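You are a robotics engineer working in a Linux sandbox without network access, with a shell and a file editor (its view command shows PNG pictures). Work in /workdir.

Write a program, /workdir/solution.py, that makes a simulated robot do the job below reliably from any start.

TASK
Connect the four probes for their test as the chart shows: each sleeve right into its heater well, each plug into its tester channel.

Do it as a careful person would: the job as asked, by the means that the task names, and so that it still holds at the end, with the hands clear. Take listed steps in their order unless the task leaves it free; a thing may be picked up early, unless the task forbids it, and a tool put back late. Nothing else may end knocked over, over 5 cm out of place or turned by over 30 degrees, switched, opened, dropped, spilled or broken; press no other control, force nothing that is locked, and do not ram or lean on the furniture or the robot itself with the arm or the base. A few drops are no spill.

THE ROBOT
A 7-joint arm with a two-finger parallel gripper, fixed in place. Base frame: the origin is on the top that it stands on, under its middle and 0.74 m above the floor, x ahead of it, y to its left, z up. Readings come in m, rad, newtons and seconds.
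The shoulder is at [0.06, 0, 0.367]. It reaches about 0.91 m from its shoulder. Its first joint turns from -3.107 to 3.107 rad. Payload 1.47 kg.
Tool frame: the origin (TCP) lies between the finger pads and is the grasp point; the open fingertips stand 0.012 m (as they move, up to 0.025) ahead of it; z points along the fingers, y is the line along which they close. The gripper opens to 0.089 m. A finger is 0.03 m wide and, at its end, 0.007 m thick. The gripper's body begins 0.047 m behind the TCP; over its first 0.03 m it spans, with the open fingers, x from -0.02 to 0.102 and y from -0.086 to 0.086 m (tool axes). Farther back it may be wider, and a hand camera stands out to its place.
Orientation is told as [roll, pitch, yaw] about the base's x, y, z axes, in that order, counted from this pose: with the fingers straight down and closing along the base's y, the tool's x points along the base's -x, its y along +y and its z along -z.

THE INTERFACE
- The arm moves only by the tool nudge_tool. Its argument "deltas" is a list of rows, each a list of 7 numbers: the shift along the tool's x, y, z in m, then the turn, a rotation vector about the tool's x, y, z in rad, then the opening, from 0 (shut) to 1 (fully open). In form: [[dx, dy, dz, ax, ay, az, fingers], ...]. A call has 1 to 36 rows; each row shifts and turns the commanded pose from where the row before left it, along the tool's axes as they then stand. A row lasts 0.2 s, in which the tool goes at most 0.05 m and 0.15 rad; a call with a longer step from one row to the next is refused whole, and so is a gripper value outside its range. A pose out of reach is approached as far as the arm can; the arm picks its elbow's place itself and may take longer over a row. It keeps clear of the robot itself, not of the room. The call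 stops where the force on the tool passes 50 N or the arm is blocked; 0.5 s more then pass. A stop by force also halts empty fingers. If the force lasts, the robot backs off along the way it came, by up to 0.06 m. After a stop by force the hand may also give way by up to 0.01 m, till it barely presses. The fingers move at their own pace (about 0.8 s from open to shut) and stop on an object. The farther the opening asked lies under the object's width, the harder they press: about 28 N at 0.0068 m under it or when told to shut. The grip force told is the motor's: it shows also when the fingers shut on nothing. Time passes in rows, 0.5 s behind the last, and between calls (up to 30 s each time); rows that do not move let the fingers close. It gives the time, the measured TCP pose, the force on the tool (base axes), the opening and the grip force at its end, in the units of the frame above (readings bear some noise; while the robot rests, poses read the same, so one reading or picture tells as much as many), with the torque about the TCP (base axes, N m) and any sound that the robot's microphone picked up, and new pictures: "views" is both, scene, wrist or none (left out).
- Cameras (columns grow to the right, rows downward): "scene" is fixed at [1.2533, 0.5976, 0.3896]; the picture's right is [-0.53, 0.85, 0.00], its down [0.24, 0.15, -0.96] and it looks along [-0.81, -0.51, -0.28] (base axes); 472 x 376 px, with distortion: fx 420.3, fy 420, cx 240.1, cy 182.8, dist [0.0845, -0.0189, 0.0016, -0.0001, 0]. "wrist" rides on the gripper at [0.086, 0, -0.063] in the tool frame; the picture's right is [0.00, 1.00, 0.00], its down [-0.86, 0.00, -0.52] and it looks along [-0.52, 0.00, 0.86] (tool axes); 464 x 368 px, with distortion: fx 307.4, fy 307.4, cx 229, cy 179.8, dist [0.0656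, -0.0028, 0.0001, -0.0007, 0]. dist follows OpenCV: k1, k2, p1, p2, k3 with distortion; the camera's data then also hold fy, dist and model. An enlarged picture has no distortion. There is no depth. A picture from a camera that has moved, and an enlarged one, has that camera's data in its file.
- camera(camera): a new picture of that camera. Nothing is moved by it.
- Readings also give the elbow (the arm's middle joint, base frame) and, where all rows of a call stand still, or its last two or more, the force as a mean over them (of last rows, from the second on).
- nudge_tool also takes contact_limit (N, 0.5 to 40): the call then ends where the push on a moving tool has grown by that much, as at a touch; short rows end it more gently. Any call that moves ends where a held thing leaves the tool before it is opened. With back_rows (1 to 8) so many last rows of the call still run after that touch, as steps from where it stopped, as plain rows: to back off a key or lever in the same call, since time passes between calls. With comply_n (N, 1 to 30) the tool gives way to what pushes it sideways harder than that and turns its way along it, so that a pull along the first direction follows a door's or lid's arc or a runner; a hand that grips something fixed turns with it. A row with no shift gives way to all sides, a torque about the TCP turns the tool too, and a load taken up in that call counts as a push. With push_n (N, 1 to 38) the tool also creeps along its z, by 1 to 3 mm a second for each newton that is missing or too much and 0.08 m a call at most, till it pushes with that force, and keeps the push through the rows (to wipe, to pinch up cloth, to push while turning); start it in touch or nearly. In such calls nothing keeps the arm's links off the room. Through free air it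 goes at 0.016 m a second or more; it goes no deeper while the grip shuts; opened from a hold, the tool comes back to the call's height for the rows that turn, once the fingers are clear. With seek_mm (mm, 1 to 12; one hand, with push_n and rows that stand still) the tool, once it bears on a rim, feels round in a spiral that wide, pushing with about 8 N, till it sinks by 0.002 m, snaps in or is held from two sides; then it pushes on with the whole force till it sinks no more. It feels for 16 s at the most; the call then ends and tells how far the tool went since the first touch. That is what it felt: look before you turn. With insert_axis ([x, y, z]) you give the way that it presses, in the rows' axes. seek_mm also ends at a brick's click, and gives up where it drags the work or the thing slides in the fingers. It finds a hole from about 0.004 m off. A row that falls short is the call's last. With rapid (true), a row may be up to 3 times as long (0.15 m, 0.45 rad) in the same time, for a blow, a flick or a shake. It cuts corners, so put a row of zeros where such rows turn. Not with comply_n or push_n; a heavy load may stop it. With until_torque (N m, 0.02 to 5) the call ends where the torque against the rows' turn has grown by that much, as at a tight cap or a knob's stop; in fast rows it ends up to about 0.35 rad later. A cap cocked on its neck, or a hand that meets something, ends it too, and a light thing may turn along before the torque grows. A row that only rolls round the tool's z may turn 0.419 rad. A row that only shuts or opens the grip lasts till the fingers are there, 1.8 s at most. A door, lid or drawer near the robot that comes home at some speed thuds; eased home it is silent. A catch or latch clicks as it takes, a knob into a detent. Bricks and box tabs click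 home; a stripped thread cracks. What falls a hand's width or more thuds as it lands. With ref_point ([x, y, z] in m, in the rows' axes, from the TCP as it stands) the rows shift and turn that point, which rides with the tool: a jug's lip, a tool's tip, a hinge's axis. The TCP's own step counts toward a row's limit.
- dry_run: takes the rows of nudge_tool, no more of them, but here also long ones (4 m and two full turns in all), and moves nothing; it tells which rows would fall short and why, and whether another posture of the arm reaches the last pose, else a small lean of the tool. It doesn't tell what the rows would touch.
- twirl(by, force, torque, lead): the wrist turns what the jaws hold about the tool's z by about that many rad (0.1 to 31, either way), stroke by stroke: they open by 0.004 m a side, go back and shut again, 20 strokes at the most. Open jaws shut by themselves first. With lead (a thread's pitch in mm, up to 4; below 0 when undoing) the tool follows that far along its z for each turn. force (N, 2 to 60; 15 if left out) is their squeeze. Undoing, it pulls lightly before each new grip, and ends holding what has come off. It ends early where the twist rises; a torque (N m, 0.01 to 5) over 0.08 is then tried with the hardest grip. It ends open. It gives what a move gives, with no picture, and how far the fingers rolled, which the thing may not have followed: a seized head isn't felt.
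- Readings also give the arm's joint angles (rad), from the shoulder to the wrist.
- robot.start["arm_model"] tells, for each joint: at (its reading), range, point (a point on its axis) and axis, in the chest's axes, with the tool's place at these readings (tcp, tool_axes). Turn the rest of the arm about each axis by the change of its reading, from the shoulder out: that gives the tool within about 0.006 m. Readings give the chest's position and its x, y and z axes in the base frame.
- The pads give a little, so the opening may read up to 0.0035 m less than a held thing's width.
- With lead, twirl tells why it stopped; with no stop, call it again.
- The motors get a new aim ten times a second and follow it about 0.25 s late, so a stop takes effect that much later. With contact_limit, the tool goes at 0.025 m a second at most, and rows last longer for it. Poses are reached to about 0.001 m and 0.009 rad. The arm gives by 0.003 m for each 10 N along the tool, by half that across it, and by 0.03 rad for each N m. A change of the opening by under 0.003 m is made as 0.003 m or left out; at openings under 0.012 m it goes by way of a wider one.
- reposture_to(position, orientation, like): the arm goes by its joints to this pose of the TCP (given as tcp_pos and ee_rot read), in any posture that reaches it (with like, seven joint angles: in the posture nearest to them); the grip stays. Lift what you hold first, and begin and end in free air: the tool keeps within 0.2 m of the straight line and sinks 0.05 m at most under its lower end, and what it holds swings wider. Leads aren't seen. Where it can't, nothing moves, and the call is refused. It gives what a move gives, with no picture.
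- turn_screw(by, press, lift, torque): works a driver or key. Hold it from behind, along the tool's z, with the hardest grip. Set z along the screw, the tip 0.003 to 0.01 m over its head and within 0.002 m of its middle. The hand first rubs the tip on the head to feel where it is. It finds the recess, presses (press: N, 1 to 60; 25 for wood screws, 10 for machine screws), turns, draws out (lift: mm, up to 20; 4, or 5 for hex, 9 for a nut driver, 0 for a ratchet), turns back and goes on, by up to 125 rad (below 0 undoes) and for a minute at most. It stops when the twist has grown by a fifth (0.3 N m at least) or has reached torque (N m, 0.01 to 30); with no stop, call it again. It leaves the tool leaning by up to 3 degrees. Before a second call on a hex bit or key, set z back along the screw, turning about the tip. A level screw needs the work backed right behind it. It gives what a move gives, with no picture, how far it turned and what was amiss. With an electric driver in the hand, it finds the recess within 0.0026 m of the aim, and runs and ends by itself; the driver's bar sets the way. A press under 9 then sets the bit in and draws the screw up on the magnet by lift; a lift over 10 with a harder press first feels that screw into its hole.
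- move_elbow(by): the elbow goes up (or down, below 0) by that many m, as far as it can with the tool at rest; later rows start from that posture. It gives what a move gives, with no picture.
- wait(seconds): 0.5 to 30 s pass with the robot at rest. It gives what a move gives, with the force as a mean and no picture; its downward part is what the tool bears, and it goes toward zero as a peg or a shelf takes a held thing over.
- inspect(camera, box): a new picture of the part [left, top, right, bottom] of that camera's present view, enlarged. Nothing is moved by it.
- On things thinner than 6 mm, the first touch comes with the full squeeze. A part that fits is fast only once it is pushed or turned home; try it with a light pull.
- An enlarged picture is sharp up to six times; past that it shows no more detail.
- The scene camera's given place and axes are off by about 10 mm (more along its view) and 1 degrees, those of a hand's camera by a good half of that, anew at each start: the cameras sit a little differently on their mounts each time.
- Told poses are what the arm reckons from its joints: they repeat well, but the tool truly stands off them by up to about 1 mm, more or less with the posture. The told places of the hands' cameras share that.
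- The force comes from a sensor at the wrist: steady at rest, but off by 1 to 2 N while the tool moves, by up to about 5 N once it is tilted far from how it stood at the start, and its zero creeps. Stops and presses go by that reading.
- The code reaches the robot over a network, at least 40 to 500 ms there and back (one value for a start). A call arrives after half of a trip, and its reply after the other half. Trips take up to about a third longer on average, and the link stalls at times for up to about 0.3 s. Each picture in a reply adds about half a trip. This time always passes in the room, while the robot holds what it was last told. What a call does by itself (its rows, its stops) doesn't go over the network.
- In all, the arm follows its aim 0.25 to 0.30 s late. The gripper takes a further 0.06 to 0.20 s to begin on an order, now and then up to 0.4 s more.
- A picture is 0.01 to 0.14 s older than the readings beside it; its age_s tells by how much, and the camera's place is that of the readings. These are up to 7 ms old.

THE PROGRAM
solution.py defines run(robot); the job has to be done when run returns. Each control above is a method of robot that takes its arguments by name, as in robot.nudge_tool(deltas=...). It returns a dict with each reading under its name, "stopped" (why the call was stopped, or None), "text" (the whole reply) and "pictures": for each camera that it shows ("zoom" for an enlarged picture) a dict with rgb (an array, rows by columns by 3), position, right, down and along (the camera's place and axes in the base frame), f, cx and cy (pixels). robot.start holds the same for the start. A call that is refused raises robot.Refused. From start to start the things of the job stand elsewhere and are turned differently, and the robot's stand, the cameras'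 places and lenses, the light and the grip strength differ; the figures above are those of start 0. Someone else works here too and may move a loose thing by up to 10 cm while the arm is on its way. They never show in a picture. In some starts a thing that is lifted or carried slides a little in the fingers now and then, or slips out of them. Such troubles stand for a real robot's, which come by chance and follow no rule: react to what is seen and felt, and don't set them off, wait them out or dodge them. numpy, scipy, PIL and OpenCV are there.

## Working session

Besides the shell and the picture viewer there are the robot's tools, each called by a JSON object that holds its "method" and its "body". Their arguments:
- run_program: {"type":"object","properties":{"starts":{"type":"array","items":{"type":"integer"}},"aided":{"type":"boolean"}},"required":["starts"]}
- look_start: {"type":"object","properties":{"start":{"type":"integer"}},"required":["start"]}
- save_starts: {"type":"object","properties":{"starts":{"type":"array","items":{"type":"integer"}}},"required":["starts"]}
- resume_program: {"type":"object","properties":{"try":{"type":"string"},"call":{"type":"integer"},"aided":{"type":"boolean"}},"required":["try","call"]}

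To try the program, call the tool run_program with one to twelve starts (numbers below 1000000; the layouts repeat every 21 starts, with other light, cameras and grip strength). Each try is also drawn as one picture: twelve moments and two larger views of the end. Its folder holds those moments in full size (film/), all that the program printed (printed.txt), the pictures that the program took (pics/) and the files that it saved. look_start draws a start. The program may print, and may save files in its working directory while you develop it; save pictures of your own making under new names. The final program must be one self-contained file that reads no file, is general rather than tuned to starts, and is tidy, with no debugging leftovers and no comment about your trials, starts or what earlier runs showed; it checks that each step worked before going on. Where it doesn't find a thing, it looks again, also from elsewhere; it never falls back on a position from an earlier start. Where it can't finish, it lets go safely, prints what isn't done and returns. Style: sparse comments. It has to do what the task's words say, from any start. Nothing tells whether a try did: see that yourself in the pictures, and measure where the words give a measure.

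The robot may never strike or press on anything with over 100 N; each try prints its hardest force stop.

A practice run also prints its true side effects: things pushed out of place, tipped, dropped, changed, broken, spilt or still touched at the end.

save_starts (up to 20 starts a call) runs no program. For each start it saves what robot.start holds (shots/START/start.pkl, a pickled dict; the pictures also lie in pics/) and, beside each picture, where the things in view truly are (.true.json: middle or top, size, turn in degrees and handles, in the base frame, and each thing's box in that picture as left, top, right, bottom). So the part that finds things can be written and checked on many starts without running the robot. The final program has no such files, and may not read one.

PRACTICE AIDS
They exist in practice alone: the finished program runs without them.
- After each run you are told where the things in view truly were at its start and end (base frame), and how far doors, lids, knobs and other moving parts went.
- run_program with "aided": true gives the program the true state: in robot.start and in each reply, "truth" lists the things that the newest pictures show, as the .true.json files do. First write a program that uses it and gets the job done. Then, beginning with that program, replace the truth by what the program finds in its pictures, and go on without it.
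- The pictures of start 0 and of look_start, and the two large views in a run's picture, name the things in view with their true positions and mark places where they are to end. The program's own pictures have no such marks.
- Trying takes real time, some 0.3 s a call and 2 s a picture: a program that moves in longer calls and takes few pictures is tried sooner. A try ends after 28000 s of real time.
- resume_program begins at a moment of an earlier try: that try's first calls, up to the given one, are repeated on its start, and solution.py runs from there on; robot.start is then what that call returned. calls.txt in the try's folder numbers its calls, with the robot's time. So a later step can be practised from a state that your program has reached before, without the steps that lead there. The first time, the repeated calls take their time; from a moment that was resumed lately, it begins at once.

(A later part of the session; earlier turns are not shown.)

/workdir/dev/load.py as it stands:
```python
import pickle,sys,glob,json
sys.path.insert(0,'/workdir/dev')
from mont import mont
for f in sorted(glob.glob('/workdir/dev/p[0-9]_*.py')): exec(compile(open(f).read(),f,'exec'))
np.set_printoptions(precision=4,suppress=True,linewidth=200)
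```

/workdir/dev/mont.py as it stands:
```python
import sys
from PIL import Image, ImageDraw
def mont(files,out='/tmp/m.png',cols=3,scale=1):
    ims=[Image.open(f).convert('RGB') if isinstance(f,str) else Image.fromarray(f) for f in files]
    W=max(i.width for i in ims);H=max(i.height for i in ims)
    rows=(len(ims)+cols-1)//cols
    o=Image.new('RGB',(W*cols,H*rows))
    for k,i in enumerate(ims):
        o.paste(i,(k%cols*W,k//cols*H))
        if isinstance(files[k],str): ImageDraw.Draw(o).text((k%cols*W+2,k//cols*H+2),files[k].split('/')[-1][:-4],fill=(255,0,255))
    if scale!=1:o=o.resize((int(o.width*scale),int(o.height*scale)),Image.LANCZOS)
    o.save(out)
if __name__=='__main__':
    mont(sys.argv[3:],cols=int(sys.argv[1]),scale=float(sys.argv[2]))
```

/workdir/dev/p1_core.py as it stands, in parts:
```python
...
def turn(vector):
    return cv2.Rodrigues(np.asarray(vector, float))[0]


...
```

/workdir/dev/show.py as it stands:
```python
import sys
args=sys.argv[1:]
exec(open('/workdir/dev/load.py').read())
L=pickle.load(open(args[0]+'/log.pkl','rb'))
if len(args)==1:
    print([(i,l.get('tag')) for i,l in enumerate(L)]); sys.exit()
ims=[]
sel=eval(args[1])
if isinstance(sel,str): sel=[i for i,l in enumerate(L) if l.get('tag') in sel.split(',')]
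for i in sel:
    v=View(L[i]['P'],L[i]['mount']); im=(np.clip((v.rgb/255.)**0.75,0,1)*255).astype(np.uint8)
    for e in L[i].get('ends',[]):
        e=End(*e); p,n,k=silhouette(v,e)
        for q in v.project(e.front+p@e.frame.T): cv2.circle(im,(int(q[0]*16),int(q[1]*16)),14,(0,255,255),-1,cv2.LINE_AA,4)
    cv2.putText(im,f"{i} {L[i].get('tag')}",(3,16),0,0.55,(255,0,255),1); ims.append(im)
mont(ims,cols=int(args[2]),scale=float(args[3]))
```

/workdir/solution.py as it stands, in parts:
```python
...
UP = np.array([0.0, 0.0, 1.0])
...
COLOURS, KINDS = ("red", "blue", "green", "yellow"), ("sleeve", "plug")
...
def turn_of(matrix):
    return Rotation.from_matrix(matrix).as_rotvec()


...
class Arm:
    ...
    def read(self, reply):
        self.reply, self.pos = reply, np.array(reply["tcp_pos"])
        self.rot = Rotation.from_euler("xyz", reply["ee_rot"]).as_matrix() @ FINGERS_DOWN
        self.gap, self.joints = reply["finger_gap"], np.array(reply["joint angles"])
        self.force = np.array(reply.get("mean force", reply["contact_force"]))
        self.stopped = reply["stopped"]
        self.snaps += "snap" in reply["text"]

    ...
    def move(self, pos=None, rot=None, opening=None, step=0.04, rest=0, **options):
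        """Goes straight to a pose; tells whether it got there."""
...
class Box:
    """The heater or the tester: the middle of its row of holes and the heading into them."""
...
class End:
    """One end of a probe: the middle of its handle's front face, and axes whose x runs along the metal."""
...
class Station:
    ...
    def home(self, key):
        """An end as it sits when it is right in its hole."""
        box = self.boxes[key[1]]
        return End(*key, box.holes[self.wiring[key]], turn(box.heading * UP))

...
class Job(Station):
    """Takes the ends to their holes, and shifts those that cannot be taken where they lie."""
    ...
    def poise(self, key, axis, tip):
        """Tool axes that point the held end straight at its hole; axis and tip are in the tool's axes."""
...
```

```bash
cd /workdir; grep -v '^loose' runs/012_start1/log.txt | cut -c1-190 | sed -n 1,140p
```

```text
rms 0.00011444823258089682 10 [ 0.005 -0.003  0.002 -0.    -0.003 -0.004] [(array([0.45 , 0.106, 0.045]), -1.57), (array([0.67 , 0.106, 0.045]), -1.5691)]
chart [0, 1, 2, 3, 2, 0, 3, 1]
chart [0, 1, 2, 3, 2, 0, 3, 1]
  [14]  [15]loose [('rp', [0.215, 0.31], 174, 0.83), ('rs', [0.663, 0.265], -7, 0.82), ('bp', [0.319, 0.36], 178, 0.81), ('bs', [0.769, 0.349], -2, 0.79), ('gp', [0.285, 0.184], 174, 0.79), 
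== 61s ('green', 'sleeve') {}
  [16]  above ('green', 'sleeve') [0.733 0.141 0.006] -5.345144865717692 0.780626053054272 None False
  [17]  SETBACK no free stretch of its lead is in reach
  [18]  [19]loose [('rp', [0.215, 0.309], 175, 0.83), ('bp', [0.319, 0.36], 178, 0.82), ('rs', [0.662, 0.265], -7, 0.82), ('gp', [0.285, 0.184], 175, 0.81), ('gs', [0.733, 0.14], -7, 0.79), 
== 86s ('green', 'sleeve') {('green', 'sleeve'): 1}
  [20]  above ('green', 'sleeve') [0.732 0.141 0.006] -5.287318961283954 0.7918712972610488 None False
  [21]  SETBACK no free stretch of its lead is in reach
  [22]  [23]loose [('rp', [0.215, 0.31], 174, 0.84), ('bp', [0.319, 0.36], 178, 0.82), ('rs', [0.662, 0.265], -7, 0.81), ('gp', [0.285, 0.184], 174, 0.8), ('gs', [0.733, 0.14], -7, 0.79), ('
== 111s ('yellow', 'sleeve') {('green', 'sleeve'): 2}
  [24]  lead [0.742 0.209 0.007] -15.110877067251838 0.11898077334733491
  landing [0.72  0.197 0.   ] [-15.111   0.   ] room 0.04451450550898028 behind 0.11898077334733491
  down [ 0.204 -0.34   1.2  ] None [-0.5  0.1  0.9]
  gap 0.0035 [-0.43  0.59  1.2 ]
  [25]  [26]  [27]loose [('rp', [0.215, 0.309], 175, 0.84), ('rs', [0.663, 0.264], -7, 0.83), ('bp', [0.319, 0.359], 178, 0.81), ('gp', [0.285, 0.184], 174, 0.8), ('gs', [0.733, 0.14], -7, 0
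== 159s ('yellow', 'sleeve') {('green', 'sleeve'): 2, ('yellow', 'sleeve'): 0}
  [28]  above ('yellow', 'sleeve') [0.721 0.2   0.006] -9.152264592986969 0.79738752882882 (0.027938074829793404, 0.027, 0.02, 0.0, 0.0) True
  [29]  near [0.721 0.201 0.007] [-9.552 -0.784] 0.6053709870024925 0.9262086
  down [-1.157 -0.534 -0.51 ] None [ 0.  -0.1 -0.8]
  gap 0.0132 [ 0.16  0.   -0.32]
  [30]  grip True [-0.024  1.081  0.   ] 0.0 0.3844738915756817
  [31]  poise [0.287 0.185 1.318] [2.693 2.924] 0.6297376714055052 0.0132
  [32]  poise [ 0.31  -0.006 -0.14 ] [0.124 0.422] 0.6800955869996463 0.0132
  hole [-0.2 -0.   0.1] 0.2305597
  enter 0 [-0.32  -0.44   2.405] [ 0.5  0.  -1. ] [ 0.003 -0.002  0.007] : the force on the tool changed by as much as was ask
  [33]  enter 1 [ 0.037 -1.164 18.951] [ 0.28  4.94 -1.55] [ 0.026 -0.005 -0.01 ]  it sank and bears again, or is held from two sides; 
  push 22 [  0.113 -12.792   1.703] [ 1.  18.5 -3.1] 0 False 0.0132
  push 28 [ -0.035 -12.23    3.065] [ 3.9 35.  -6.5] 0 False 0.0132
  push 32 [0.18  4.431 1.319] [ 4.9 38.7 -8.8] 1 False 0.0132
  [34]  [35]loose [('bp', [0.319, 0.36], 178, 0.83), ('rs', [0.662, 0.265], -7, 0.83), ('rp', [0.215, 0.31], 174, 0.83), ('gp', [0.285, 0.184], 175, 0.8), ('yp', [0.27, 0.289], 175, 0.78), (
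== 228s ('yellow', 'plug') {('green', 'sleeve'): 2, ('yellow', 'sleeve'): 0}
  [36]  above ('yellow', 'plug') [0.269 0.288 0.006] 176.44964424529633 0.7901866259363715 (0.03164131243551877, 0.027, 0.02, 0.0, 0.0) False
  landing [0.3   0.256 0.   ] [176.45   0.  ] room 0.034704267620105436 behind 0.02
  down [ 0.113 -0.282 -0.441] None [ 0.4 -0.2 -0.3]
  gap 0.0127 [ 0.46 -0.09 -0.3 ]
  [37]  [38]  [39]loose [('rp', [0.215, 0.309], 175, 0.83), ('bp', [0.319, 0.36], 178, 0.82), ('rs', [0.663, 0.265], -7, 0.82), ('gp', [0.285, 0.184], 174, 0.79), ('gs', [0.733, 0.14], -7, 0
== 272s ('yellow', 'plug') {('green', 'sleeve'): 2, ('yellow', 'sleeve'): 0, ('yellow', 'plug'): 0}
  [40]  above ('yellow', 'plug') [0.298 0.253 0.006] -173.2361550162028 0.7868024337149525 (0.027922890086763033, 0.027, 0.02, 0.0, 0.0) True
  [41]  near [0.298 0.253 0.007] [-172.623   -1.041] 0.6771384097574711 1.0
  down [0.708 1.166 0.49 ] None [-0.4  0.3 -0.2]
  gap 0.0132 [-0.29  0.23 -0.18]
  [42]  grip True [-0.408 -0.907  0.   ] 0.0 0.6380484420026132
  [43]  poise [ 1.599  0.057 -1.021] [ 0.026 -0.263] 0.7850551944417115 0.0132
  hole [-0.1 -0.   0.2] 0.3
  enter 0 [-0.056 -1.106  5.145] [-0.3  3.5 -0.5] [0.008 0.003 0.004] None
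  push 22 [-0.181 -2.611  1.107] [-0.9 12.  -1.8] 0 False 0.0132
  push 28 [-0.205  1.988  1.007] [-0.4 16.  -2.4] 1 False 0.0127
  [44]  [45]loose [('rp', [0.215, 0.309], 175, 0.82), ('rs', [0.662, 0.264], -7, 0.81), ('gp', [0.285, 0.184], 174, 0.8), ('bp', [0.319, 0.36], 178, 0.79), ('gs', [0.733, 0.14], -7, 0.78), (
== 328s ('red', 'sleeve') {('green', 'sleeve'): 2, ('yellow', 'sleeve'): 0, ('yellow', 'plug'): 0}
  [46]  above ('red', 'sleeve') [0.663 0.265 0.005] -5.590600703814465 0.8129187881045459 (0.027979374325054707, 0.027, 0.02, 0.0, 0.0) True
  [47]  near [0.663 0.265 0.007] [-5.646 -0.615] 0.6958307716379516 1.0
  down [-0.569  0.227 -0.11 ] None [ 0.5  0.1 -0.3]
  gap 0.0132 [ 0.13  0.08 -0.16]
  [48]  grip True [0.098 0.684 0.   ] 0.0 0.4523769802466961
  [49]  poise [-1.239  0.188  2.425] [3.418 3.372] 0.7905624875916447 0.0127
  SETBACK it sits too deep in the fingers
  [50]  [51]loose [('rp', [0.38, 0.315], -176, 0.85), ('bp', [0.319, 0.36], 178, 0.84), ('gp', [0.285, 0.184], 174, 0.79), ('bs', [0.769, 0.349], -3, 0.78), ('rs', [0.733, 0.183], -80, 0.73)
== 376s ('red', 'sleeve') {('green', 'sleeve'): 2, ('yellow', 'sleeve'): 0, ('yellow', 'plug'): 0, ('red', 'sleeve'): 1}
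  [52]  above ('red', 'sleeve') [0.732 0.182 0.005] -81.49217376790097 0.7673509228123245 (0.02791030094255438, 0.027, 0.02, 0.0, 0.0) True
  [53]  near [0.733 0.182 0.007] [-81.059  -0.069] 0.6842383268725648 1.0
  down [ 0.836  0.276 -0.61 ] None [ 0.1 -0.1  0. ]
  gap 0.0132 [-0.04  0.12 -0.26]
  [54]  grip True [-0.84  -0.154  0.   ] 0.0 0.5650827239434038
  [55]  poise [ 1.502  0.133 -0.655] [0.23 0.15] 0.7547604882810593 0.0132
  hole [-0.1 -0.   0.4] 0.21250002
  enter 0 [-0.185 -0.58   3.193] [ 1.1  3.3 -2.3] [ 0.006 -0.004  0.001] None
  [56]  enter 1 [-0.156 -1.197 20.252] [-0.45  4.27 -0.73] [ 0.021 -0.005 -0.005]  it sank and bears again, or is held from two sides; 
  push 22 [ -0.106 -11.68    1.655] [ 4.1 17.2 -3.5] 0 False 0.0127
  push 28 [ -0.185 -11.504   2.896] [ 6.2 30.3 -5.9] 0 False 0.0127
  push 32 [-0.073  6.257  1.861] [ 5.3 29.1 -5.8] 1 False 0.0127
  [57]  [58]loose [('gp', [0.285, 0.184], 175, 0.82), ('rp', [0.391, 0.32], 172, 0.82), ('bp', [0.319, 0.359], 179, 0.8), ('bs', [0.769, 0.349], -2, 0.78), ('gs', [0.728, 0.14], -7, 0.69)]
== 441s ('red', 'plug') {('green', 'sleeve'): 2, ('yellow', 'sleeve'): 0, ('yellow', 'plug'): 0, ('red', 'sleeve'): 1}
  [59]  above ('red', 'plug') [0.391 0.319 0.004] 173.31543803191002 0.8130651020857561 (0.02794665128849327, 0.027, 0.02, 0.0, 0.0) True
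  [60]  near [0.391 0.32  0.007] [172.224  -1.004] 0.5790643908312687 1.0
  down [-0.932 -0.383  0.29 ] None [-0.1  0.4 -0.5]
  gap 0.0127 [-0.07  0.39 -0.42]
  [61]  grip True [-0.872 -0.745  0.   ] 0.0 0.6427514509557933
  [62]  poise [ 2.086 -0.022 -1.329] [-0.376  0.008] 0.7771093776329069 0.0132
  hole [-0.3 -0.   0.1] 0.3
  enter 0 [-0.082 -0.737  4.328] [ 0.5  2.9 -1.8] [0.004 0.002 0.001] None
  [63]  enter 1 [-0.053 -1.092 10.482] [ 0.9   7.07 -2.58] [ 0.049 -0.022  0.008]  it sank and bears again, or is held from two sides; 
  push 22 [-0.078 -3.286  1.163] [-0.7 12.  -1.9] 0 False 0.0127
  push 28 [-0.194 -3.241  1.298] [-2.2 24.3 -1. ] 0 False 0.0132
  push 32 [-0.539 -2.852  1.364] [-2.3 35.8 -3.2] 0 False 0.0132
  [64]  SETBACK it would not go into its hole
  [65]  [66]loose [('rp', [0.416, 0.178], -135, 0.84), ('bp', [0.319, 0.359], 179, 0.81), ('gp', [0.285, 0.184], 175, 0.8), ('gs', [0.732, 0.14], -7, 0.8), ('bs', [0.769, 0.349], -3, 0.79)]
== 509s ('red', 'plug') {('green', 'sleeve'): 2, ('yellow', 'sleeve'): 0, ('yellow', 'plug'): 0, ('red', 'sleeve'): 1, ('red', 'plug'): 1}
  [67]  above ('red', 'plug') [0.416 0.177 0.006] -131.6642131040921 0.7875183269369863 (0.02791030094255438, 0.02, 0.02, 0.0, 0.0) True
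  [68]  near [0.417 0.178 0.007] [-131.51   -13.742] 0.6614508584499135 1.0
  down [ 0.026  0.903 -1.222] None [-0.1  0.4 -0.3]
  gap 0.0127 [-0.07  0.43 -0.45]
  [69]  grip False [-0.63  -0.533  0.555] -12.395369146798137 0.764626047791868
  [70]  poise [-0.134 -0.096 -0.002] [-0.033 -0.236] 0.7574770301376388 0.0127
  hole [-0.3 -0.  -0.1] 0.3
  enter 0 [-0.173 -0.81   3.425] [-0.6  4.8 -0.9] [0.009 0.002 0.002] None
  [71]  enter 1 [-0.118 -0.65   8.889] [ 0.11  5.98 -0.54] [ 0.034 -0.001  0.013]  it sank and bears again, or is held from two sides; 
  push 22 [-0.186 -4.725  0.683] [-0.3 13.7 -3.5] 0 False 0.0127
  push 28 [-0.113 -0.265  0.758] [-1.6 21.  -2.7] 1 False 0.0127
  [72]  [73]loose [('gp', [0.285, 0.184], 174, 0.82), ('bp', [0.319, 0.359], 178, 0.81), ('bs', [0.769, 0.349], -2, 0.79), ('gs', [0.731, 0.14], -7, 0.78)]
== 565s ('blue', 'sleeve') {('green', 'sleeve'): 2, ('yellow', 'sleeve'): 0, ('yellow', 'plug'): 0, ('red', 'sleeve'): 1, ('red', 'plug'): 1}
  [74]  lead [0.68  0.351 0.007] -0.887637141845473 0.0879702844781043
  landing [0.66  0.331 0.   ] [-0.888  0.   ] room 0.0703119892840555 behind 0.0879702844781043
  down [0.016 0.371 1.   ] None [ 0.1  0.3 -0.2]
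  gap 0.0035 [ 0.3   0.18 -0.49]
  [75]  [76]  [77]loose [('bp', [0.229, 0.396], 151, 0.82), ('bs', [0.66, 0.331], -3, 0.81), ('gp', [0.285, 0.183], 175, 0.79)]
== 608s ('blue', 'sleeve') {('green', 'sleeve'): 2, ('yellow', 'sleeve'): 0, ('yellow', 'plug'): 0, ('red', 'sleeve'): 1, ('red', 'plug'): 1, ('blue', 'sleeve'): 0}
  [78]  above ('blue', 'sleeve') [0.66  0.332 0.005] -1.274883853600426 0.8243905165483622 (0.02791030094255438, 0.027, 0.02, 0.0, 0.0) True
  [79]  near [0.66  0.332 0.007] [-1.179 -3.571] 0.5338182345107406 1.0
  down [-1.339  1.326 -0.21 ] None [-0.1  0.1 -0.4]
  gap 0.0132 [0.38 0.5  0.06]
  [80]  grip False [-0.177  0.879 -1.145] -4.399809186309774 0.5047323238635806
  [81]  poise [0.759 0.172 0.625] [1.539 1.265] 0.5432691032205345 0.0132
  hole [-0.3   -0.001 -0.1  ] 0.3
  enter 0 [-0.161 -0.107  5.804] [ 0.6  0.3 -0.5] [0.002 0.005 0.002] None
  push 22 [ -0.28  -12.336   0.244] [ 2.  16.6 -2.1] 0 False 0.0132
  push 28 [ -0.465 -11.917   1.27 ] [ 6.3 31.8 -5.7] 0 False 0.0127
  push 32 [-0.362  6.92   0.536] [ 3.2 27.9 -4. ] 1 False 0.0132
  [82]  [83]loose [('bp', [0.377, 0.373], 159, 0.81), ('gp', [0.285, 0.184], 175, 0.79)]
== 667s ('blue', 'plug') {('green', 'sleeve'): 2, ('yellow', 'sleeve'): 0, ('yellow', 'plug'): 0, ('red', 'sleeve'): 1, ('red', 'plug'): 1, ('blue', 'sleeve'): 0}
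  [84]  above ('blue', 'plug') [0.378 0.372 0.006] 160.1341761525455 0.7689803294075517 (0.028020224951454203, 0.027, 0.02, 0.0, 0.0) True
  [85]  near [0.378 0.373 0.007] [159.617  -0.895] 0.6645918077063921 1.0
  down [-0.987 -0.713 -1.21 ] None [ 0.   0.3 -0.3]
  gap 0.0127 [ 0.02  0.4  -0.2 ]
  [86]  grip True [-0.606 -0.572  0.   ] 0.0 0.6400207869523559
  [87]  poise [ 1.362 -0.004 -0.886] [-0.098  0.254] 0.8002408233857757 0.0132
  hole [-0.3 -0.   0. ] 0.3
  enter 0 [-0.055 -0.666  4.345] [ 1.1  2.5 -1.4] [-0.     0.005  0.   ] None
  [88]  enter 1 [-0.107 -0.601 10.637] [-0.19  5.28 -1.2 ] [0.033 0.004 0.011]  it sank and bears again, or is held from two sides; 
  push 22 [-0.23  -3.064  0.707] [ 0.2 10.3 -2.1] 0 False 0.0127
  push 28 [-0.267 -3.095  0.746] [ 1.  18.9 -4.1] 0 False 0.0127
  push 32 [-0.462 -3.107  0.847] [-0.4 28.6 -3.5] 0 False 0.0127
  [89]  SETBACK it would not go into its hole
  [90]  [91]loose [('bp', [0.504, 0.18], -99, 0.81), ('gp', [0.285, 0.184], 174, 0.8), ('gs', [0.733, 0.14], -7, 0.71)]
== 731s ('blue', 'plug') {('green', 'sleeve'): 2, ('yellow', 'sleeve'): 0, ('yellow', 'plug'): 0, ('red', 'sleeve'): 1, ('red', 'plug'): 1, ('blue', 'sleeve'): 0, ('blue', 'plug'): 1}
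  [92]  above ('blue', 'plug') [0.505 0.18  0.006] -99.51542412815182 0.7817791288135321 (0.03151030094255438, 0.027, 0.02, 0.0, 0.0) False
  landing [0.39  0.241 0.   ] [-159.515  -60.   ] room 0.03381286079675373 behind 0.02
  down [-0.196 -0.026 -0.41 ] None [-0.1  0.4  0.4]
```

```bash
cd /workdir; grep -v '^loose' runs/012_start1/log.txt | sed 's/loose \[.*//; s/{.*//' | cut -c1-150 | sed -n 141,330p | grep -v '^  \[[0-9]*\]  \[[0-9]*\]$' | head -130
```

```text
  gap 0.0132 [-0.31  0.44  0.12]
  [93]  [94]  [95]
== 772s ('blue', 'plug') 
  [96]  above ('blue', 'plug') [0.387 0.24  0.006] -157.85416723900948 0.7951108868021126 (0.028023592134010678, 0.027, 0.02, 0.0, 0.0) True
  landing [0.375 0.271 0.   ] [-187.854  -30.   ] room 0.04475231883314861 behind 0.02
  down [-0.187 -0.905 -0.524] None [ 0.   0.4 -0.4]
  gap 0.0132 [-0.1   0.42 -0.41]
  [97]  [98]  [99]
== 812s ('blue', 'plug') 
  [100]  above ('blue', 'plug') [0.374 0.269 0.006] -179.86499998194094 0.8190210026683409 (0.02792724338929023, 0.027, 0.02, 0.0, 0.0) True
  [101]  near [0.374 0.27  0.007] [-179.921   -3.184] 0.6473901278573163 1.0
  down [0.659 2.123 0.29 ] None [ 0.2  0.6 -1. ]
  gap 0.0132 [ 0.18  0.68 -0.83]
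  [102]  grip False [ 0.073 -0.933 -0.102] -2.7573322475786632 0.7247319677642807
  [103]  poise [1.317 0.087 1.484] [6.049 5.622] 0.7810693466232904 0.0132
  [104]  poise [ 0.357 -0.026 -0.229] [ 0.026 -0.32 ] 0.7357183613912492 0.0132
  hole [-0.2 -0.   0. ] 0.3
  enter 0 [-0.346 -0.683  3.175] [ 0.7  1.3 -1.4] [ 0.006 -0.002 -0.002] : the force on the tool changed by as much as was ask
  [105]  enter 1 [-0.203 -0.644  9.558] [ 0.23  6.33 -1.23] [ 0.048 -0.007  0.011]  it sank and bears again, or is held from two sides; 
  push 22 [-0.206 -4.176  0.687] [ 2.  11.9 -3.5] 0 False 0.0127
  push 28 [-0.227 -4.165  0.759] [ 0.8 22.7 -2.5] 0 False 0.0127
  push 32 [-0.35  -4.04   0.793] [ 3.1 34.3 -5.5] 0 False 0.0132
  [106]  SETBACK it would not go into its hole
== 880s ('blue', 'plug') 
  [109]  above ('blue', 'plug') [0.493 0.177 0.007] -113.18166960388524 0.8121328325157963 (0.03157945326968012, 0.027, 0.02, 0.0, 0.0) False
  landing [0.375 0.226 0.   ] [-188.182  -75.   ] room 0.03185650726332625 behind 0.02
  down [-0.158  1.381 -0.079] None [-0.7  0.1  0.4]
  gap 0.0132 [-0.52  0.54  0.02]
  [110]  [111]  [112]
== 921s ('blue', 'plug') 
  [113]  above ('blue', 'plug') [0.37  0.222 0.006] -165.59822879867878 0.8105513450775338 (0.027910300942554367, 0.027, 0.02, 0.0, 0.0) True
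  [114]  lead [0.422 0.235 0.007] -163.6235766548551 0.05358466546271423
  landing [0.375 0.256 0.   ] [-178.624  -15.   ] room 0.04329118235454891 behind 0.05358466546271423
  down [-1.393  1.277  0.8  ] stopped in row 13: the force o [ 0.2  1.  -0.5]
  gap 0.0027 [-0.02  0.83 -0.69]
  [115]  [116]  [117]
== 964s ('blue', 'plug') 
  [118]  above ('blue', 'plug') [0.377 0.254 0.006] -173.87365191738806 0.819156630052722 (0.02791030094255438, 0.027, 0.02, 0.0, 0.0) True
  [119]  near [0.377 0.254 0.006] [-173.836   -4.658] 0.5991092762677314 1.0
  down [ 1.443 -0.503 -1.31 ] None [-0.1  0.7 -0.5]
  gap 0.0132 [-0.02  0.89 -0.22]
  [120]  grip False [ 1.699 -0.9    0.284] -1.5766086577333362 0.7512243482132718
  [121]  poise [-0.147 -0.136 -0.151] [-0.757 -0.686] 0.7794735341924784 0.0132
  hole [-0.3 -0.   0.2] 0.3
  enter 0 [-0.249 -0.644  3.282] [ 0.6  0.9 -1.3] [-0.    -0.002 -0.002] : the force on the tool changed by as much as was ask
  [122]  enter 1 [-0.309 -1.01  10.473] [-0.06  6.25 -0.81] [ 0.044 -0.007  0.011]  it sank and bears again, or is held from two sides; 
  push 22 [-0.371 -3.304  1.108] [ 0.7 10.2 -2.1] 0 False 0.0127
  push 28 [-0.36  -3.077  0.853] [ 1.  20.8 -4.4] 0 False 0.0127
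  push 32 [-0.409 -2.99   0.884] [ 1.7 29.4 -6.4] 0 False 0.0127
  [123]  SETBACK it would not go into its hole
== 1029s ('blue', 'plug') 
  [126]  above ('blue', 'plug') [0.498 0.174 0.006] -106.60334350335053 0.7943563877769901 (0.03151030094255438, 0.027, 0.02, 0.0, 0.0) False
  landing [0.39  0.286 0.   ] [-166.603  -60.   ] room 0.053069466325660904 behind 0.02
  down [ 0.373 -0.169  0.19 ] None [-0.1  0.4  1.4]
  gap 0.0132 [-0.19  0.44  0.3 ]
  [127]  [128]  [129]
== 1068s ('green', 'sleeve') 
  [130]  above ('green', 'sleeve') [0.733 0.141 0.006] -5.3514480086384175 0.5788773664444454 None False
  [131]  SETBACK no free stretch of its lead is in reach
== 1090s ('green', 'sleeve') 
  [134]  above ('green', 'sleeve') [0.733 0.141 0.006] -5.376462698333349 0.5915458870400255 None False
  [135]  SETBACK no free stretch of its lead is in reach
== 1110s ('green', 'sleeve') 
  [138]  above ('green', 'sleeve') [0.727 0.141 0.006] -5.2592388183658025 0.5281523349421147 None False
  [139]  SETBACK no free stretch of its lead is in reach
== 1132s ('green', 'plug') 
  [142]  above ('green', 'plug') [0.284 0.183 0.001] 174.5453257054335 0.7972268369462309 (0.027910300942554374, 0.027, 0.02, 0.0, 0.0) False
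  landing [0.255 0.196 0.   ] [174.545   0.   ] room 0.11223835390345836 behind 0.02
  down [-0.502 -0.295 -0.21 ] None [ 0.2  0.9 -0.1]
  gap 0.0132 [ 0.18  1.   -0.03]
  [143]  [144]  [145]
== 1175s ('green', 'plug') 
  [146]  above ('green', 'plug') [0.255 0.196 0.005] 172.79066354804212 0.7575835637448398 (0.02812916354286628, 0.027, 0.02, 0.0, 0.0) False
  landing [0.285 0.196 0.   ] [172.791   0.   ] room 0.08999129579968058 behind 0.02
  down [-0.549  0.493 -0.229] None [ 0.2  0.9 -0.1]
  gap 0.0132 [0.24 1.11 0.06]
  [147]  [148]  [149]
== 1217s ('green', 'plug') 
  [150]  above ('green', 'plug') [0.284 0.197 0.006] 172.7585006400235 0.7647277609258755 (0.02802561476458916, 0.027, 0.02, 0.0, 0.0) True
  [151]  near [0.284 0.197 0.006] [172.598  -0.498] 0.7010251065296725 1.0
  down [ 0.213  0.104 -0.01 ] None [0.3 0.7 0. ]
  gap 0.0132 [0.1  0.58 0.06]
  [152]  grip True [-0.566 -0.565  0.   ] 0.0 0.6179193739595964
  [153]  poise [ 1.96  -0.007 -1.222] [-0.281 -0.099] 0.7785086828330456 0.0132
  hole [-0.2 -0.   0.2] 0.3
  enter 0 [-0.192 -0.644  3.081] [ 0.8  1.1 -0.9] [ 0.002 -0.002  0.002]  the force on the tool changed by as much as was aske
  [154]  enter 1 [-0.076 -0.645 10.272] [ 0.64  7.37 -2.25] [ 0.033 -0.032  0.008]  it sank and bears again, or is held from two sides; 
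  push 22 [-0.14  -3.491  0.874] [-2.  15.2 -1.9] 0 False 0.0127
  push 28 [-0.413 -3.191  0.99 ] [-4.  27.8 -1.4] 0 False 0.0127
  push 32 [-0.7   -2.099  0.965] [-5.3 38.6 -2.9] 0 False 0.0132
  [155]  SETBACK it would not go into its hole
== 1285s ('green', 'plug') 
  [158]  above ('green', 'plug') [0.385 0.178 0.007] -102.53747581023308 0.7264243549689205 (0.027971360719042607, 0.027, 0.02, 0.0, 0.0) True
  landing [0.36  0.196 0.   ] [-132.537  -30.   ] room 0.04877612539702457 behind 0.02
  down [ 0.202  0.641 -0.471] None [ 0.3  0.7 -0.2]
  gap 0.0127 [0.18 0.62 0.02]
  [159]  [160]  [161]
== 1322s ('green', 'plug') 
  [162]  above ('green', 'plug') [0.36  0.197 0.006] -128.9259288950316 0.7162225958196549 (0.027933670229815126, 0.027, 0.02, 0.0, 0.0) True
  [163]  near [0.36  0.197 0.006] [-129.163   -0.741] 0.6286920857429256 1.0
  down [ 0.577  1.46  -1.51 ] None [0.3 0.6 1. ]
  gap 0.0132 [-0.17  0.53  0.76]
  [164]  grip True [-0.606 -0.963  0.   ] 0.0 0.6683388892996053
  [165]  poise [ 2.323 -0.008 -1.454] [-0.394 -0.18 ] 0.7613637810062176 0.0132
  hole [-0.1 -0.  -0.2] 0.3
  enter 0 [ 0.175 -0.672  3.294] [ 0.4  0.3 -0.1] [0.005 0.    0.003] : the force on the tool changed by as much as was ask
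  [166]  enter 1 [-0.147 -1.348 10.133] [-0.25  5.88 -1.06] [ 0.039 -0.004  0.004]  it sank and bears again, or is held from two sides; 
  push 22 [-0.184 -3.548  1.392] [-1.9 14.8 -1.3] 0 False 0.0127
  push 28 [-0.406 -3.389  1.506] [-3.1 29.3 -1.1] 0 False 0.0132
  push 32 [-0.211  5.863  1.333] [-2.5 25.8 -1.2] 1 False 0.0132
== 1380s ('green', 'sleeve') 
  [169]  SETBACK no free stretch of its lead is in reach
== 1395s ('green', 'sleeve') 
  [172]  SETBACK no free stretch of its lead is in reach
== 1408s ('green', 'sleeve') 
  [175]  lead [0.445 0.219 0.007] 13.249062582928522 0.3282251014638212
  SETBACK no free place to lay it down
== 1421s ('blue', 'plug') 
  [178]  above ('blue', 'plug') [0.389 0.286 0.006] -166.18297611912328 0.8073737856323571 (0.027940561510034656, 0.027, 0.02, 0.0, 0.0) True
  landing [0.405 0.316 0.   ] [-196.183  -30.   ] room 0.045139668882868515 behind 0.02
  down [ 0.107  0.578 -0.441] None [0.4 0.5 0. ]
  gap 0.0132 [0.48 0.37 0.09]
  [179]  [180]  [181]
== 1462s ('blue', 'plug') 
  [182]  above ('blue', 'plug') [0.4   0.314 0.006] 178.57416002359375 0.810291163784167 (0.027979450509429626, 0.027, 0.02, 0.0, 0.0) True
  landing [0.435 0.316 0.   ] [178.574   0.   ] room 0.03867415575302501 behind 0.02
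  down [0.586 0.32  0.021] None [ 0.2 -0.1  0. ]
  gap 0.0132 [ 0.33 -0.12  0.05]
  [183]  [184]  [185]
== 1502s ('blue', 'plug') 
```

```bash
cd /workdir; python3 dev/show.py runs/012_start1 "[14,15,30,31,33,42,43,64,89]" 3 1.0
```

```text
(no output)
```

View /tmp/m.png

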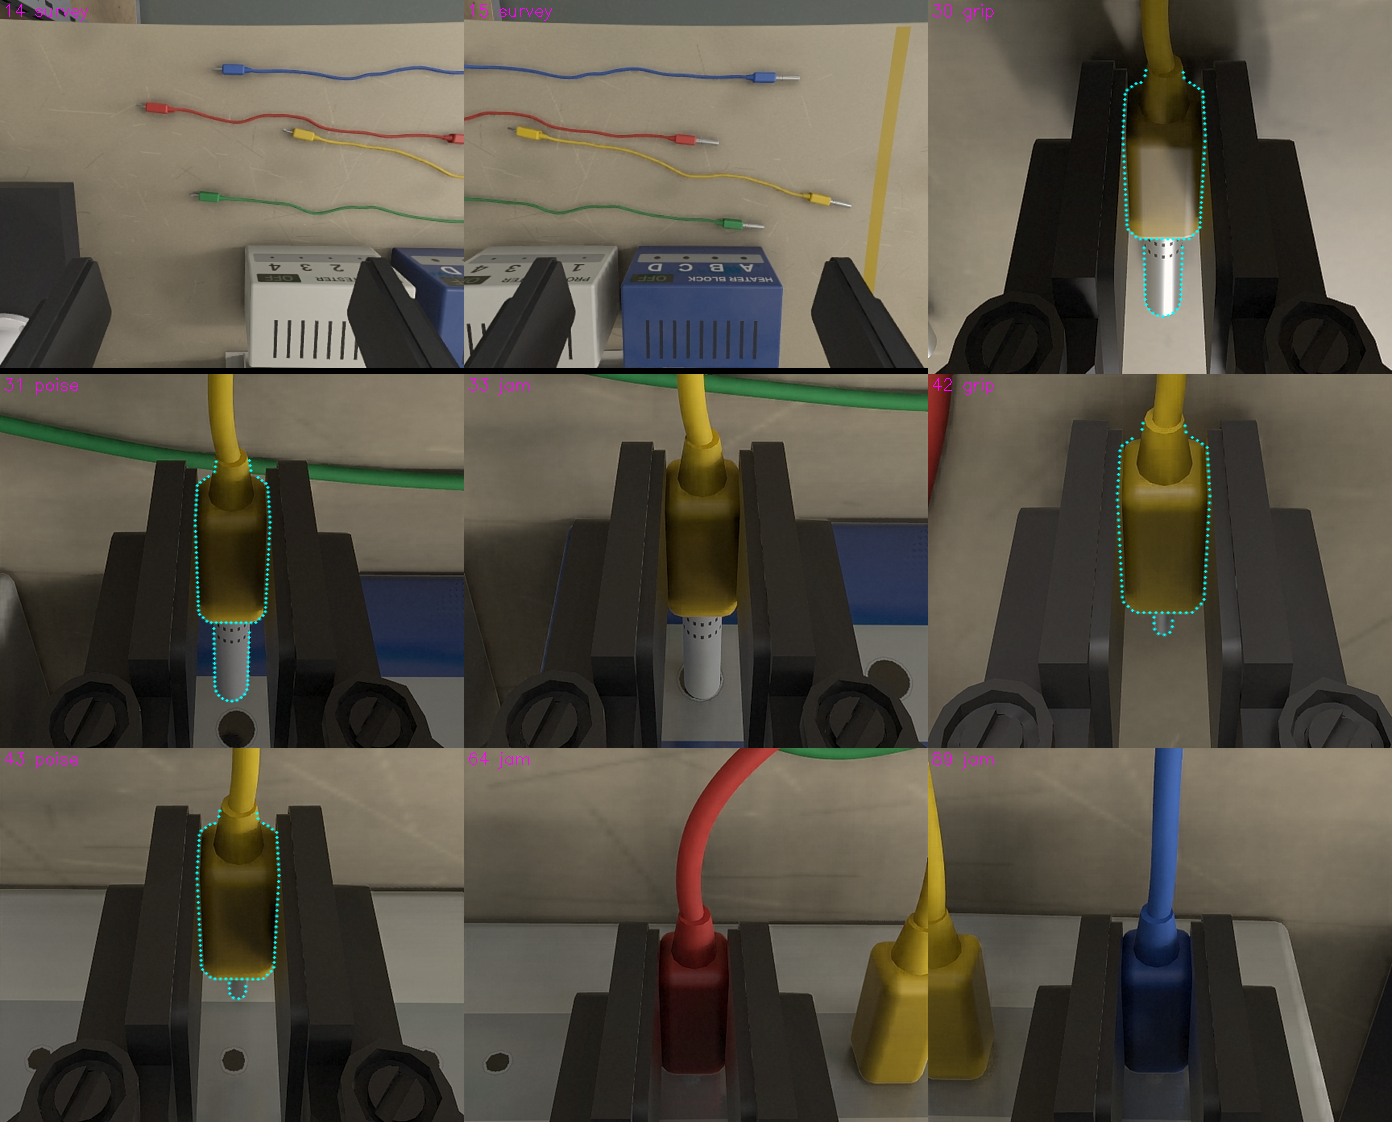

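```bash
cd /workdir; ls runs/012_start1 | head -20; wc -l runs/012_start1/calls.txt; grep -n -i "seek" runs/012_start1/calls.txt | cut -c1-260 | head -5; n=$(grep -n -i "seek" runs/012_start1/calls.txt | sed -n 3p | cut -d: -f1); sed -n "$((n-5)),$((n+6))p" runs/012_start1/calls.txt | cut -c1-420
```

```text
calls.txt
film
film.png
log.pkl
log.txt
pics
printed.txt
solution.py
1088 runs/012_start1/calls.txtsed: invalid option -- '5'
Usage: sed [OPTION]... {script-only-if-no-other-script} [input-file]...

  -n, --quiet, --silent
                 suppress automatic printing of pattern space
      --debug
                 annotate program execution
  -e script, --expression=script
                 add the script to the commands to be executed
  -f script-file, --file=script-file
                 add the contents of script-file to the commands to be executed
  --follow-symlinks
                 follow symlinks when processing in place
  -i[SUFFIX], --in-place[=SUFFIX]
                 edit files in place (makes backup if SUFFIX supplied)
  -l N, --line-length=N
                 specify the desired line-wrap length for the 'l' command
  --posix
                 disable all GNU extensions.
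  -E, -r, --regexp-extended
                 use extended regular expressions in the script
                 (for portability use POSIX -E).
  -s, --separate
                 consider files as separate rather than as a single,
                 continuous long stream.
      --sandbox
                 operate in sandbox mode (disable e/r/w commands).
  -u, --unbuffered
                 load minimal amounts of data from the input files and flush
                 the output buffers more often
  -z, --null-data
                 separate lines by NUL characters
      --help     display this help and exit
      --version  output version information and exit

If no -e, --expression, -f, or --file option is given, then the first
non-option argument is taken as the sed script to interpret.  All
remaining arguments are names of input files; if no input files are
specified, then the standard input is read.

GNU sed home page: <https://www.gnu.org/software/sed/>.
General help using GNU software: <https://www.gnu.org/gethelp/>.
```

```bash
cd /workdir; head -3 runs/012_start1/calls.txt | cut -c1-300; awk '{print}' runs/012_start1/calls.txt | sed -n 268,312p | cut -c1-200
```

```text
1 1.1 s nudge_tool
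2 4.5 s nudge_tool
3 5.6 s nudge_tool
268 441.0 s nudge_tool
269 441.2 s camera
270 445.7 s nudge_tool
271 446.9 s nudge_tool
272 447.0 s inspect
273 451.1 s nudge_tool
274 452.5 s nudge_tool
275 452.7 s inspect
276 455.3 s nudge_tool
277 458.6 s nudge_tool
278 460.6 s nudge_tool
279 460.8 s inspect
280 462.6 s nudge_tool
281 463.6 s nudge_tool
282 467.1 s nudge_tool
283 468.5 s nudge_tool
284 471.1 s nudge_tool
285 471.3 s inspect
286 473.0 s nudge_tool
287 474.1 s nudge_tool
288 476.9 s nudge_tool
289 477.1 s inspect
290 478.6 s nudge_tool
291 479.8 s nudge_tool
292 485.1 s nudge_tool
293 486.9 s nudge_tool
294 488.7 s nudge_tool
295 490.4 s nudge_tool
296 490.6 s inspect
297 492.5 s nudge_tool
298 494.2 s nudge_tool
299 495.4 s nudge_tool
300 498.0 s nudge_tool
301 499.6 s nudge_tool
302 501.7 s nudge_tool
303 503.5 s nudge_tool
304 504.7 s nudge_tool
305 504.9 s camera
306 507.6 s nudge_tool
307 508.8 s nudge_tool
308 509.0 s camera
309 513.6 s nudge_tool
310 514.7 s nudge_tool
311 514.9 s inspect
312 517.1 s nudge_tool
```

```bash
cd /workdir; cat > dev/mkexp.py <<'EOF'
"""mkexp.py run_folder pic_index exp_file : builds solution.py with the state of that moment embedded"""
import sys
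args=sys.argv[1:]
exec(open('/workdir/dev/load.py').read())
L=pickle.load(open(args[0]+'/log.pkl','rb')); l=L[int(args[1])]
start=pickle.load(open('/workdir/shots/%s/start.pkl'%args[0].split('start')[1].strip('/'),'rb'))
src=''.join(open(f).read() for f in sorted(glob.glob('/workdir/dev/p[0-9]_*.py')))+open('/workdir/dev/dbg2.py').read()
def lit(x):
    if isinstance(x,np.ndarray): return 'np.array(%r)'%x.tolist()
    if isinstance(x,(tuple,list)): return '['+','.join(lit(v) for v in x)+']'
    if isinstance(x,dict): return '{'+','.join('%r:%s'%(k,lit(v)) for k,v in x.items())+'}'
    if isinstance(x,np.generic): return repr(x.item())
    return repr(x)
w={k:v for k,v in start['pictures']['wrist'].items() if k!='rgb'}
st={k:v for k,v in start.items() if k not in('pictures','truth')}
src+='\nSTART=%s\nWRIST=%s\nBOXES=%s\nMOUNT=%s\nENDS=%s\nPR=%s\n'%(lit(st),lit(w),lit(L[0]['boxes']),lit(l['mount']),lit(l.get('ends',[])),lit((l['p'],l['R'])))
src+='''
def resume(robot, wiring):
    class R: pass
    r=R(); r.__dict__.update({k:getattr(robot,k) for k in ("nudge_tool","camera","inspect","reposture_to","wait","Refused")})
    r.start=dict(START,pictures=dict(wrist=dict(WRIST,rgb=np.zeros((368,464,3),np.uint8))))
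    j=Job(r); a=j.arm; a.read(robot.wait(seconds=0.5)); a.aim,a.aim_rot,a.opening=a.pos,a.rot,0
    j.eye.mount[:]=MOUNT; j.boxes={k:Box(*v) for k,v in BOXES.items()}
    j.bench=Box((j.boxes["sleeve"].middle+j.boxes["plug"].middle)/2,j.boxes["sleeve"].heading)
    j.wiring=dict(zip([(c,k) for k in KINDS for c in COLOURS],wiring))
    return j
'''
src+=open(args[2]).read()
open('/workdir/solution.py','w').write(src)
EOF
grep -n "def read_chart" -A32 dev/p3_chart.py | tail -12
cat > dev/e1.py <<'EOF'
def run(robot):
    j=resume(robot,[0,1,2,3,2,0,3,1]); a=j.arm
    held=End(*ENDS[0]); key=(held.colour,held.kind); p,R=PR
    axis,tip=R.T@held.frame[:,0],R.T@(held.tip-p)
    rot=j.poise(key,axis,tip); home=j.home(key); hole=home.front; inw=home.frame[:,0]
    B=np.array([j.bench.right,UP,inw])
    def show(t,text=False):
        print(t,B@(a.pos+a.rot@tip-hole)*1000,B@a.force,B@turn_of(a.rot@rot.T)*1000,np.array(a.reply["torque"]).round(2),a.snaps,round(a.reply["time"],1),a.reply["text"].split("time")[0][:200].replace("\n"," ") if text else "")
    def truth():
        r=robot.camera(camera="wrist")
        for t in r["truth"]:
            if key[0] in t["name"] and key[1] in t["name"]: print("   ",{k:v for k,v in t.items() if k not in("box",)})
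    a.move(hole-0.003*inw-0.0007*UP-rot@tip,rot,step=0.005,rest=1); show("start"); truth()
    for i in range(10):
        a.move(a.aim+0.002*inw,step=0.001,rest=1); show("s%d"%i, i in(0,9))
    truth()
    for i in range(8):
        robot_reply=robot.nudge_tool(deltas=[[*map(float,a.rot.T@inw*0.002),0,0,0,0]]); a.read(robot_reply); show("t%d"%i,True)
        if a.snaps or abs(a.force[1])>35: break
    truth(); print(a.reply["text"])
EOF
python3 dev/mkexp.py runs/012_start1 62 dev/e1.py
```

```text
66-            patch = lookup(paper, left + along[..., None] * (right - left)
67-                           + down[..., None] * column * np.linalg.norm(right - left))
68-            dark, light = np.percentile(patch, [3, 70])
69-            shape = glyph((light - patch) / max(light - dark, 1))
70-            if shape is None:
71-                return None
72-            likeness.append(labels[kind] @ shape)
73-        ranked = sorted((np.array(likeness)[range(4), order].sum(), order) for order in itertools.permutations(range(4)))
74-        if ranked[-1][0] < 2.0 or ranked[-1][0] - ranked[-2][0] < 0.06:
75-            return None
76-        wiring.update({(colour, kind): hole for colour, hole in zip(COLOURS, ranked[-1][1])})
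77-    return wiring
```

{"method": "resume_program", "body": {"try": "012_start1", "call": 289, "aided": true}}

```text
start 1: the program ran to its end; ended at 495 s after 16 calls; force stops 3, the hardest at 56 N; side effects: pt red plug is still touched; picture: runs/013_start1/film.png
truly, at the start (base frame, m): red probe lead middle [0.438, 0.286, 0.003]; red probe sleeve middle [0.664, 0.264, 0.007], turned 6.0 degrees; red jack plug middle [0.223, 0.308, 0.007], turned 148.0 degrees; blue probe lead middle [0.544, 0.354, 0.003]; blue probe sleeve middle [0.77, 0.349, 0.007], turned -1.0 degrees; blue jack plug middle [0.327, 0.359, 0.007], turned -176.0 degrees; green probe lead middle [0.509, 0.161, 0.003]; green probe sleeve middle [0.734, 0.14, 0.007], turned -2.0 degrees; green jack plug middle [0.293, 0.182, 0.007], turned 172.0 degrees; yellow probe lead middle [0.638, 0.227, 0.003]; yellow probe sleeve middle [0.858, 0.177, 0.007], turned -20.0 degrees; yellow jack plug middle [0.426, 0.274, 0.007], turned 173.0 degrees
truly, at the end (base frame, m): red probe lead middle [0.58, 0.199, 0.034]; red probe sleeve middle [0.73, 0.104, 0.045], turned -179.0 degrees; red jack plug middle [0.43, 0.113, 0.045], turned 1.0 degrees; blue probe lead middle [0.544, 0.354, 0.003]; blue probe sleeve middle [0.77, 0.349, 0.007], turned -1.0 degrees; blue jack plug middle [0.327, 0.359, 0.007], turned -176.0 degrees; green probe lead middle [0.509, 0.161, 0.003]; green probe sleeve middle [0.734, 0.14, 0.007], turned -2.0 degrees; green jack plug middle [0.293, 0.182, 0.007], turned 172.0 degrees; yellow probe lead middle [0.537, 0.225, 0.021]; yellow probe sleeve middle [0.61, 0.104, 0.045], turned 164.0 degrees; yellow jack plug middle [0.47,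 0.113, 0.045], turned -118.0 degrees; test chart middle [0.487, -0.161, 0.173], turned -179.0 degrees
start [ 0.184  0.586 -1.705] [-0.201 -0.7   -0.5  ] [ 8.149  0.452 -4.97 ] [-0.06  0.03  0.  ] 0 479.8 
    {'name': 'red jack plug', 'centre': [0.43, 0.13, 0.046], 'size': [0.013, 0.013, 0.044], 'yaw': 48.0, 'tilt': 91, 'foot_top_z': [0.039, 0.053]}
s0 [0.358 0.386 0.494] [-0.401 -0.5   -0.7  ] [ 8.144 -1.548 -4.978] [-0.09  0.05 -0.01] 0 481.4 
s1 [0.291 0.286 2.295] [-0.402 -1.2   -1.   ] [ 8.149  0.452 -4.97 ] [-0.03  0.05 -0.01] 0 482.8 
s2 [ 0.022 -0.39   2.985] [-0.705 -2.6   -2.999] [ 3.154  2.464 -4.971] [0.08 0.06 0.  ] 0 484.1 
s3 [ 0.224 -0.561  4.241] [-0.807 -3.5   -4.299] [ 1.154  2.469 -4.974] [0.18 0.04 0.01] 0 485.5 
s4 [ 0.226 -0.561  5.341] [-0.209 -3.7   -5.5  ] [ 1.154  2.469 -4.974] [ 0.16  0.05 -0.01] 0 486.9 
s5 [ 0.202 -0.69   8.884] [-1.206 -3.7   -3.599] [ 3.149  0.464 -4.974] [0.12 0.02 0.02] 0 488.2 
s6 [-0.002 -0.661  9.241] [-0.111 -3.6   -6.6  ] [ 1.157  3.469 -4.974] [0.15 0.01 0.  ] 0 489.6 
s7 [ 0.029 -0.666 10.075] [-0.815 -4.4   -8.799] [-1.838  5.477 -4.982] [ 0.23 -0.02  0.02] 0 491.0 
s8 [ 0.335 -0.571 10.608] [ -0.72   -5.    -11.499] [-4.836  7.579 -4.001] [0.33 0.02 0.01] 0 492.3 
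s9 [ 0.292 -0.541 11.064] [  0.077  -4.9   -13.3  ] [-6.828  9.489 -5.012] [ 0.36  0.03 -0.01] 0 493.7 
    {'name': 'red jack plug', 'centre': [0.43, 0.117, 0.045], 'size': [0.013, 0.013, 0.044], 'yaw': -18.0, 'tilt': 90, 'foot_top_z': [0.039, 0.052]}
t0 [ 0.348 -0.701 15.452] [-1.017 -5.1   -9.699] [-2.842  4.575 -3.988] [ 0.25  0.01 -0.03] 1 494.9 
    {'name': 'red jack plug', 'centre': [0.43, 0.113, 0.045], 'size': [0.013, 0.013, 0.044], 'yaw': 1.0, 'tilt': 90, 'foot_top_z': [0.039, 0.052]}
time: 494.9
tcp_pos: [0.4299, 0.1259, 0.0665]
ee_rot: [-0.004, -0.095, -1.565]
contact_force: [1.0, 9.7, -5.1]
torque: [0.25, 0.01, -0.03]
finger_gap: 0.0127
grip_force: 27.6
joint angles: [0.199, 0.368, 0.117, 2.48, -0.386, 0.353, -0.901]
elbow: [0.2101, 0.0369, 0.6221]
joints allow a turn about the tool's z of: [5.061, -2.618]
chest position: [-0.0001, -0.0001, 0.367]
chest axes: [[1.0, 0.0, -0.0001], [0.0, 1.0, 0.0], [0.0001, 0.0, 1.0]]
heard: snap
stops so far: 3, the hardest at 56 N
```

```bash
cd /workdir; python3 - <<'EOF'
import pickle
L=pickle.load(open('runs/012_start1/log.pkl','rb'))
C=[l.split() for l in open('runs/012_start1/calls.txt')]
k=[c for c in C if c[3] in('camera','inspect')]
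print(len(k),len(L)); print([(i,k[i][0],k[i][1],round(L[i]['t'],1)) for i in (32,43,55,62,81,87)])
EOF
cat > dev/e1.py <<'EOF'
def run(robot):
    j=resume(robot,[0,1,2,3,2,0,3,1]); a=j.arm
    held=End(*ENDS[0]); key=(held.colour,held.kind); p,R=PR
    axis,tip=R.T@held.frame[:,0],R.T@(held.tip-p)
    rot=j.poise(key,axis,tip); home=j.home(key); hole=home.front; inw=home.frame[:,0]
    B=np.array([j.bench.right,UP,inw])
    def show(t,text=False):
        print(t,(B@(a.pos+a.rot@tip-hole)*1000).round(1),(B@(a.force-zero)).round(1),(B@turn_of(a.rot@rot.T)*1000).round(),np.array(a.reply["torque"]).round(2),a.snaps,a.stopped or "")
    def truth():
        r=robot.camera(camera="wrist")
        for t in r["truth"]:
            if key[0] in t["name"] and key[1] in t["name"]: print("   ",t["centre"],t["tilt"])
    def step(shift,spin):
        lever=a.rot@tip
        shift=shift+lever-turn(spin)@lever
        row=[*(a.rot.T@shift/2),*(a.rot.T@spin/2),0.0]
        a.read(robot.nudge_tool(deltas=[[float(v) for v in row]]*2+[[0.0]*7])); a.aim,a.aim_rot=a.pos,a.rot
    zero=a.force
    a.move(hole-0.003*inw-0.0007*UP-rot@tip,rot,step=0.005,rest=2); show("start")
    step(hole-0.003*inw-0.0007*UP-a.pos-a.rot@tip,turn_of(rot@a.rot.T)); show("start")
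    zero=a.force
    for i in range(30):
        f=a.force-zero; side=f-inw*(f@inw)
        step(0.003*inw+side*0.0003,0.8*turn_of(rot@a.rot.T)); show("s%d"%i)
        if a.snaps or abs(a.force[1])>38: break
    truth()
    for i in range(6):
        f=a.force-zero
        step(f*0.0005,0.8*turn_of(rot@a.rot.T)); show("u%d"%i)
        if np.linalg.norm(a.force-zero)<2: break
    a.move(opening=0.021,rest=2); show("open"); truth()
EOF
python3 dev/mkexp.py runs/012_start1 55 dev/e1.py
```

```text
219 219
[(32, '124', '189.3', 189.1), (43, '187', '302.5', 302.3), (55, '248', '403.8', 403.6), (62, '285', '471.3', 471.1), (81, '384', '635.2', 635.0), (87, '417', '695.8', 695.6)]
```

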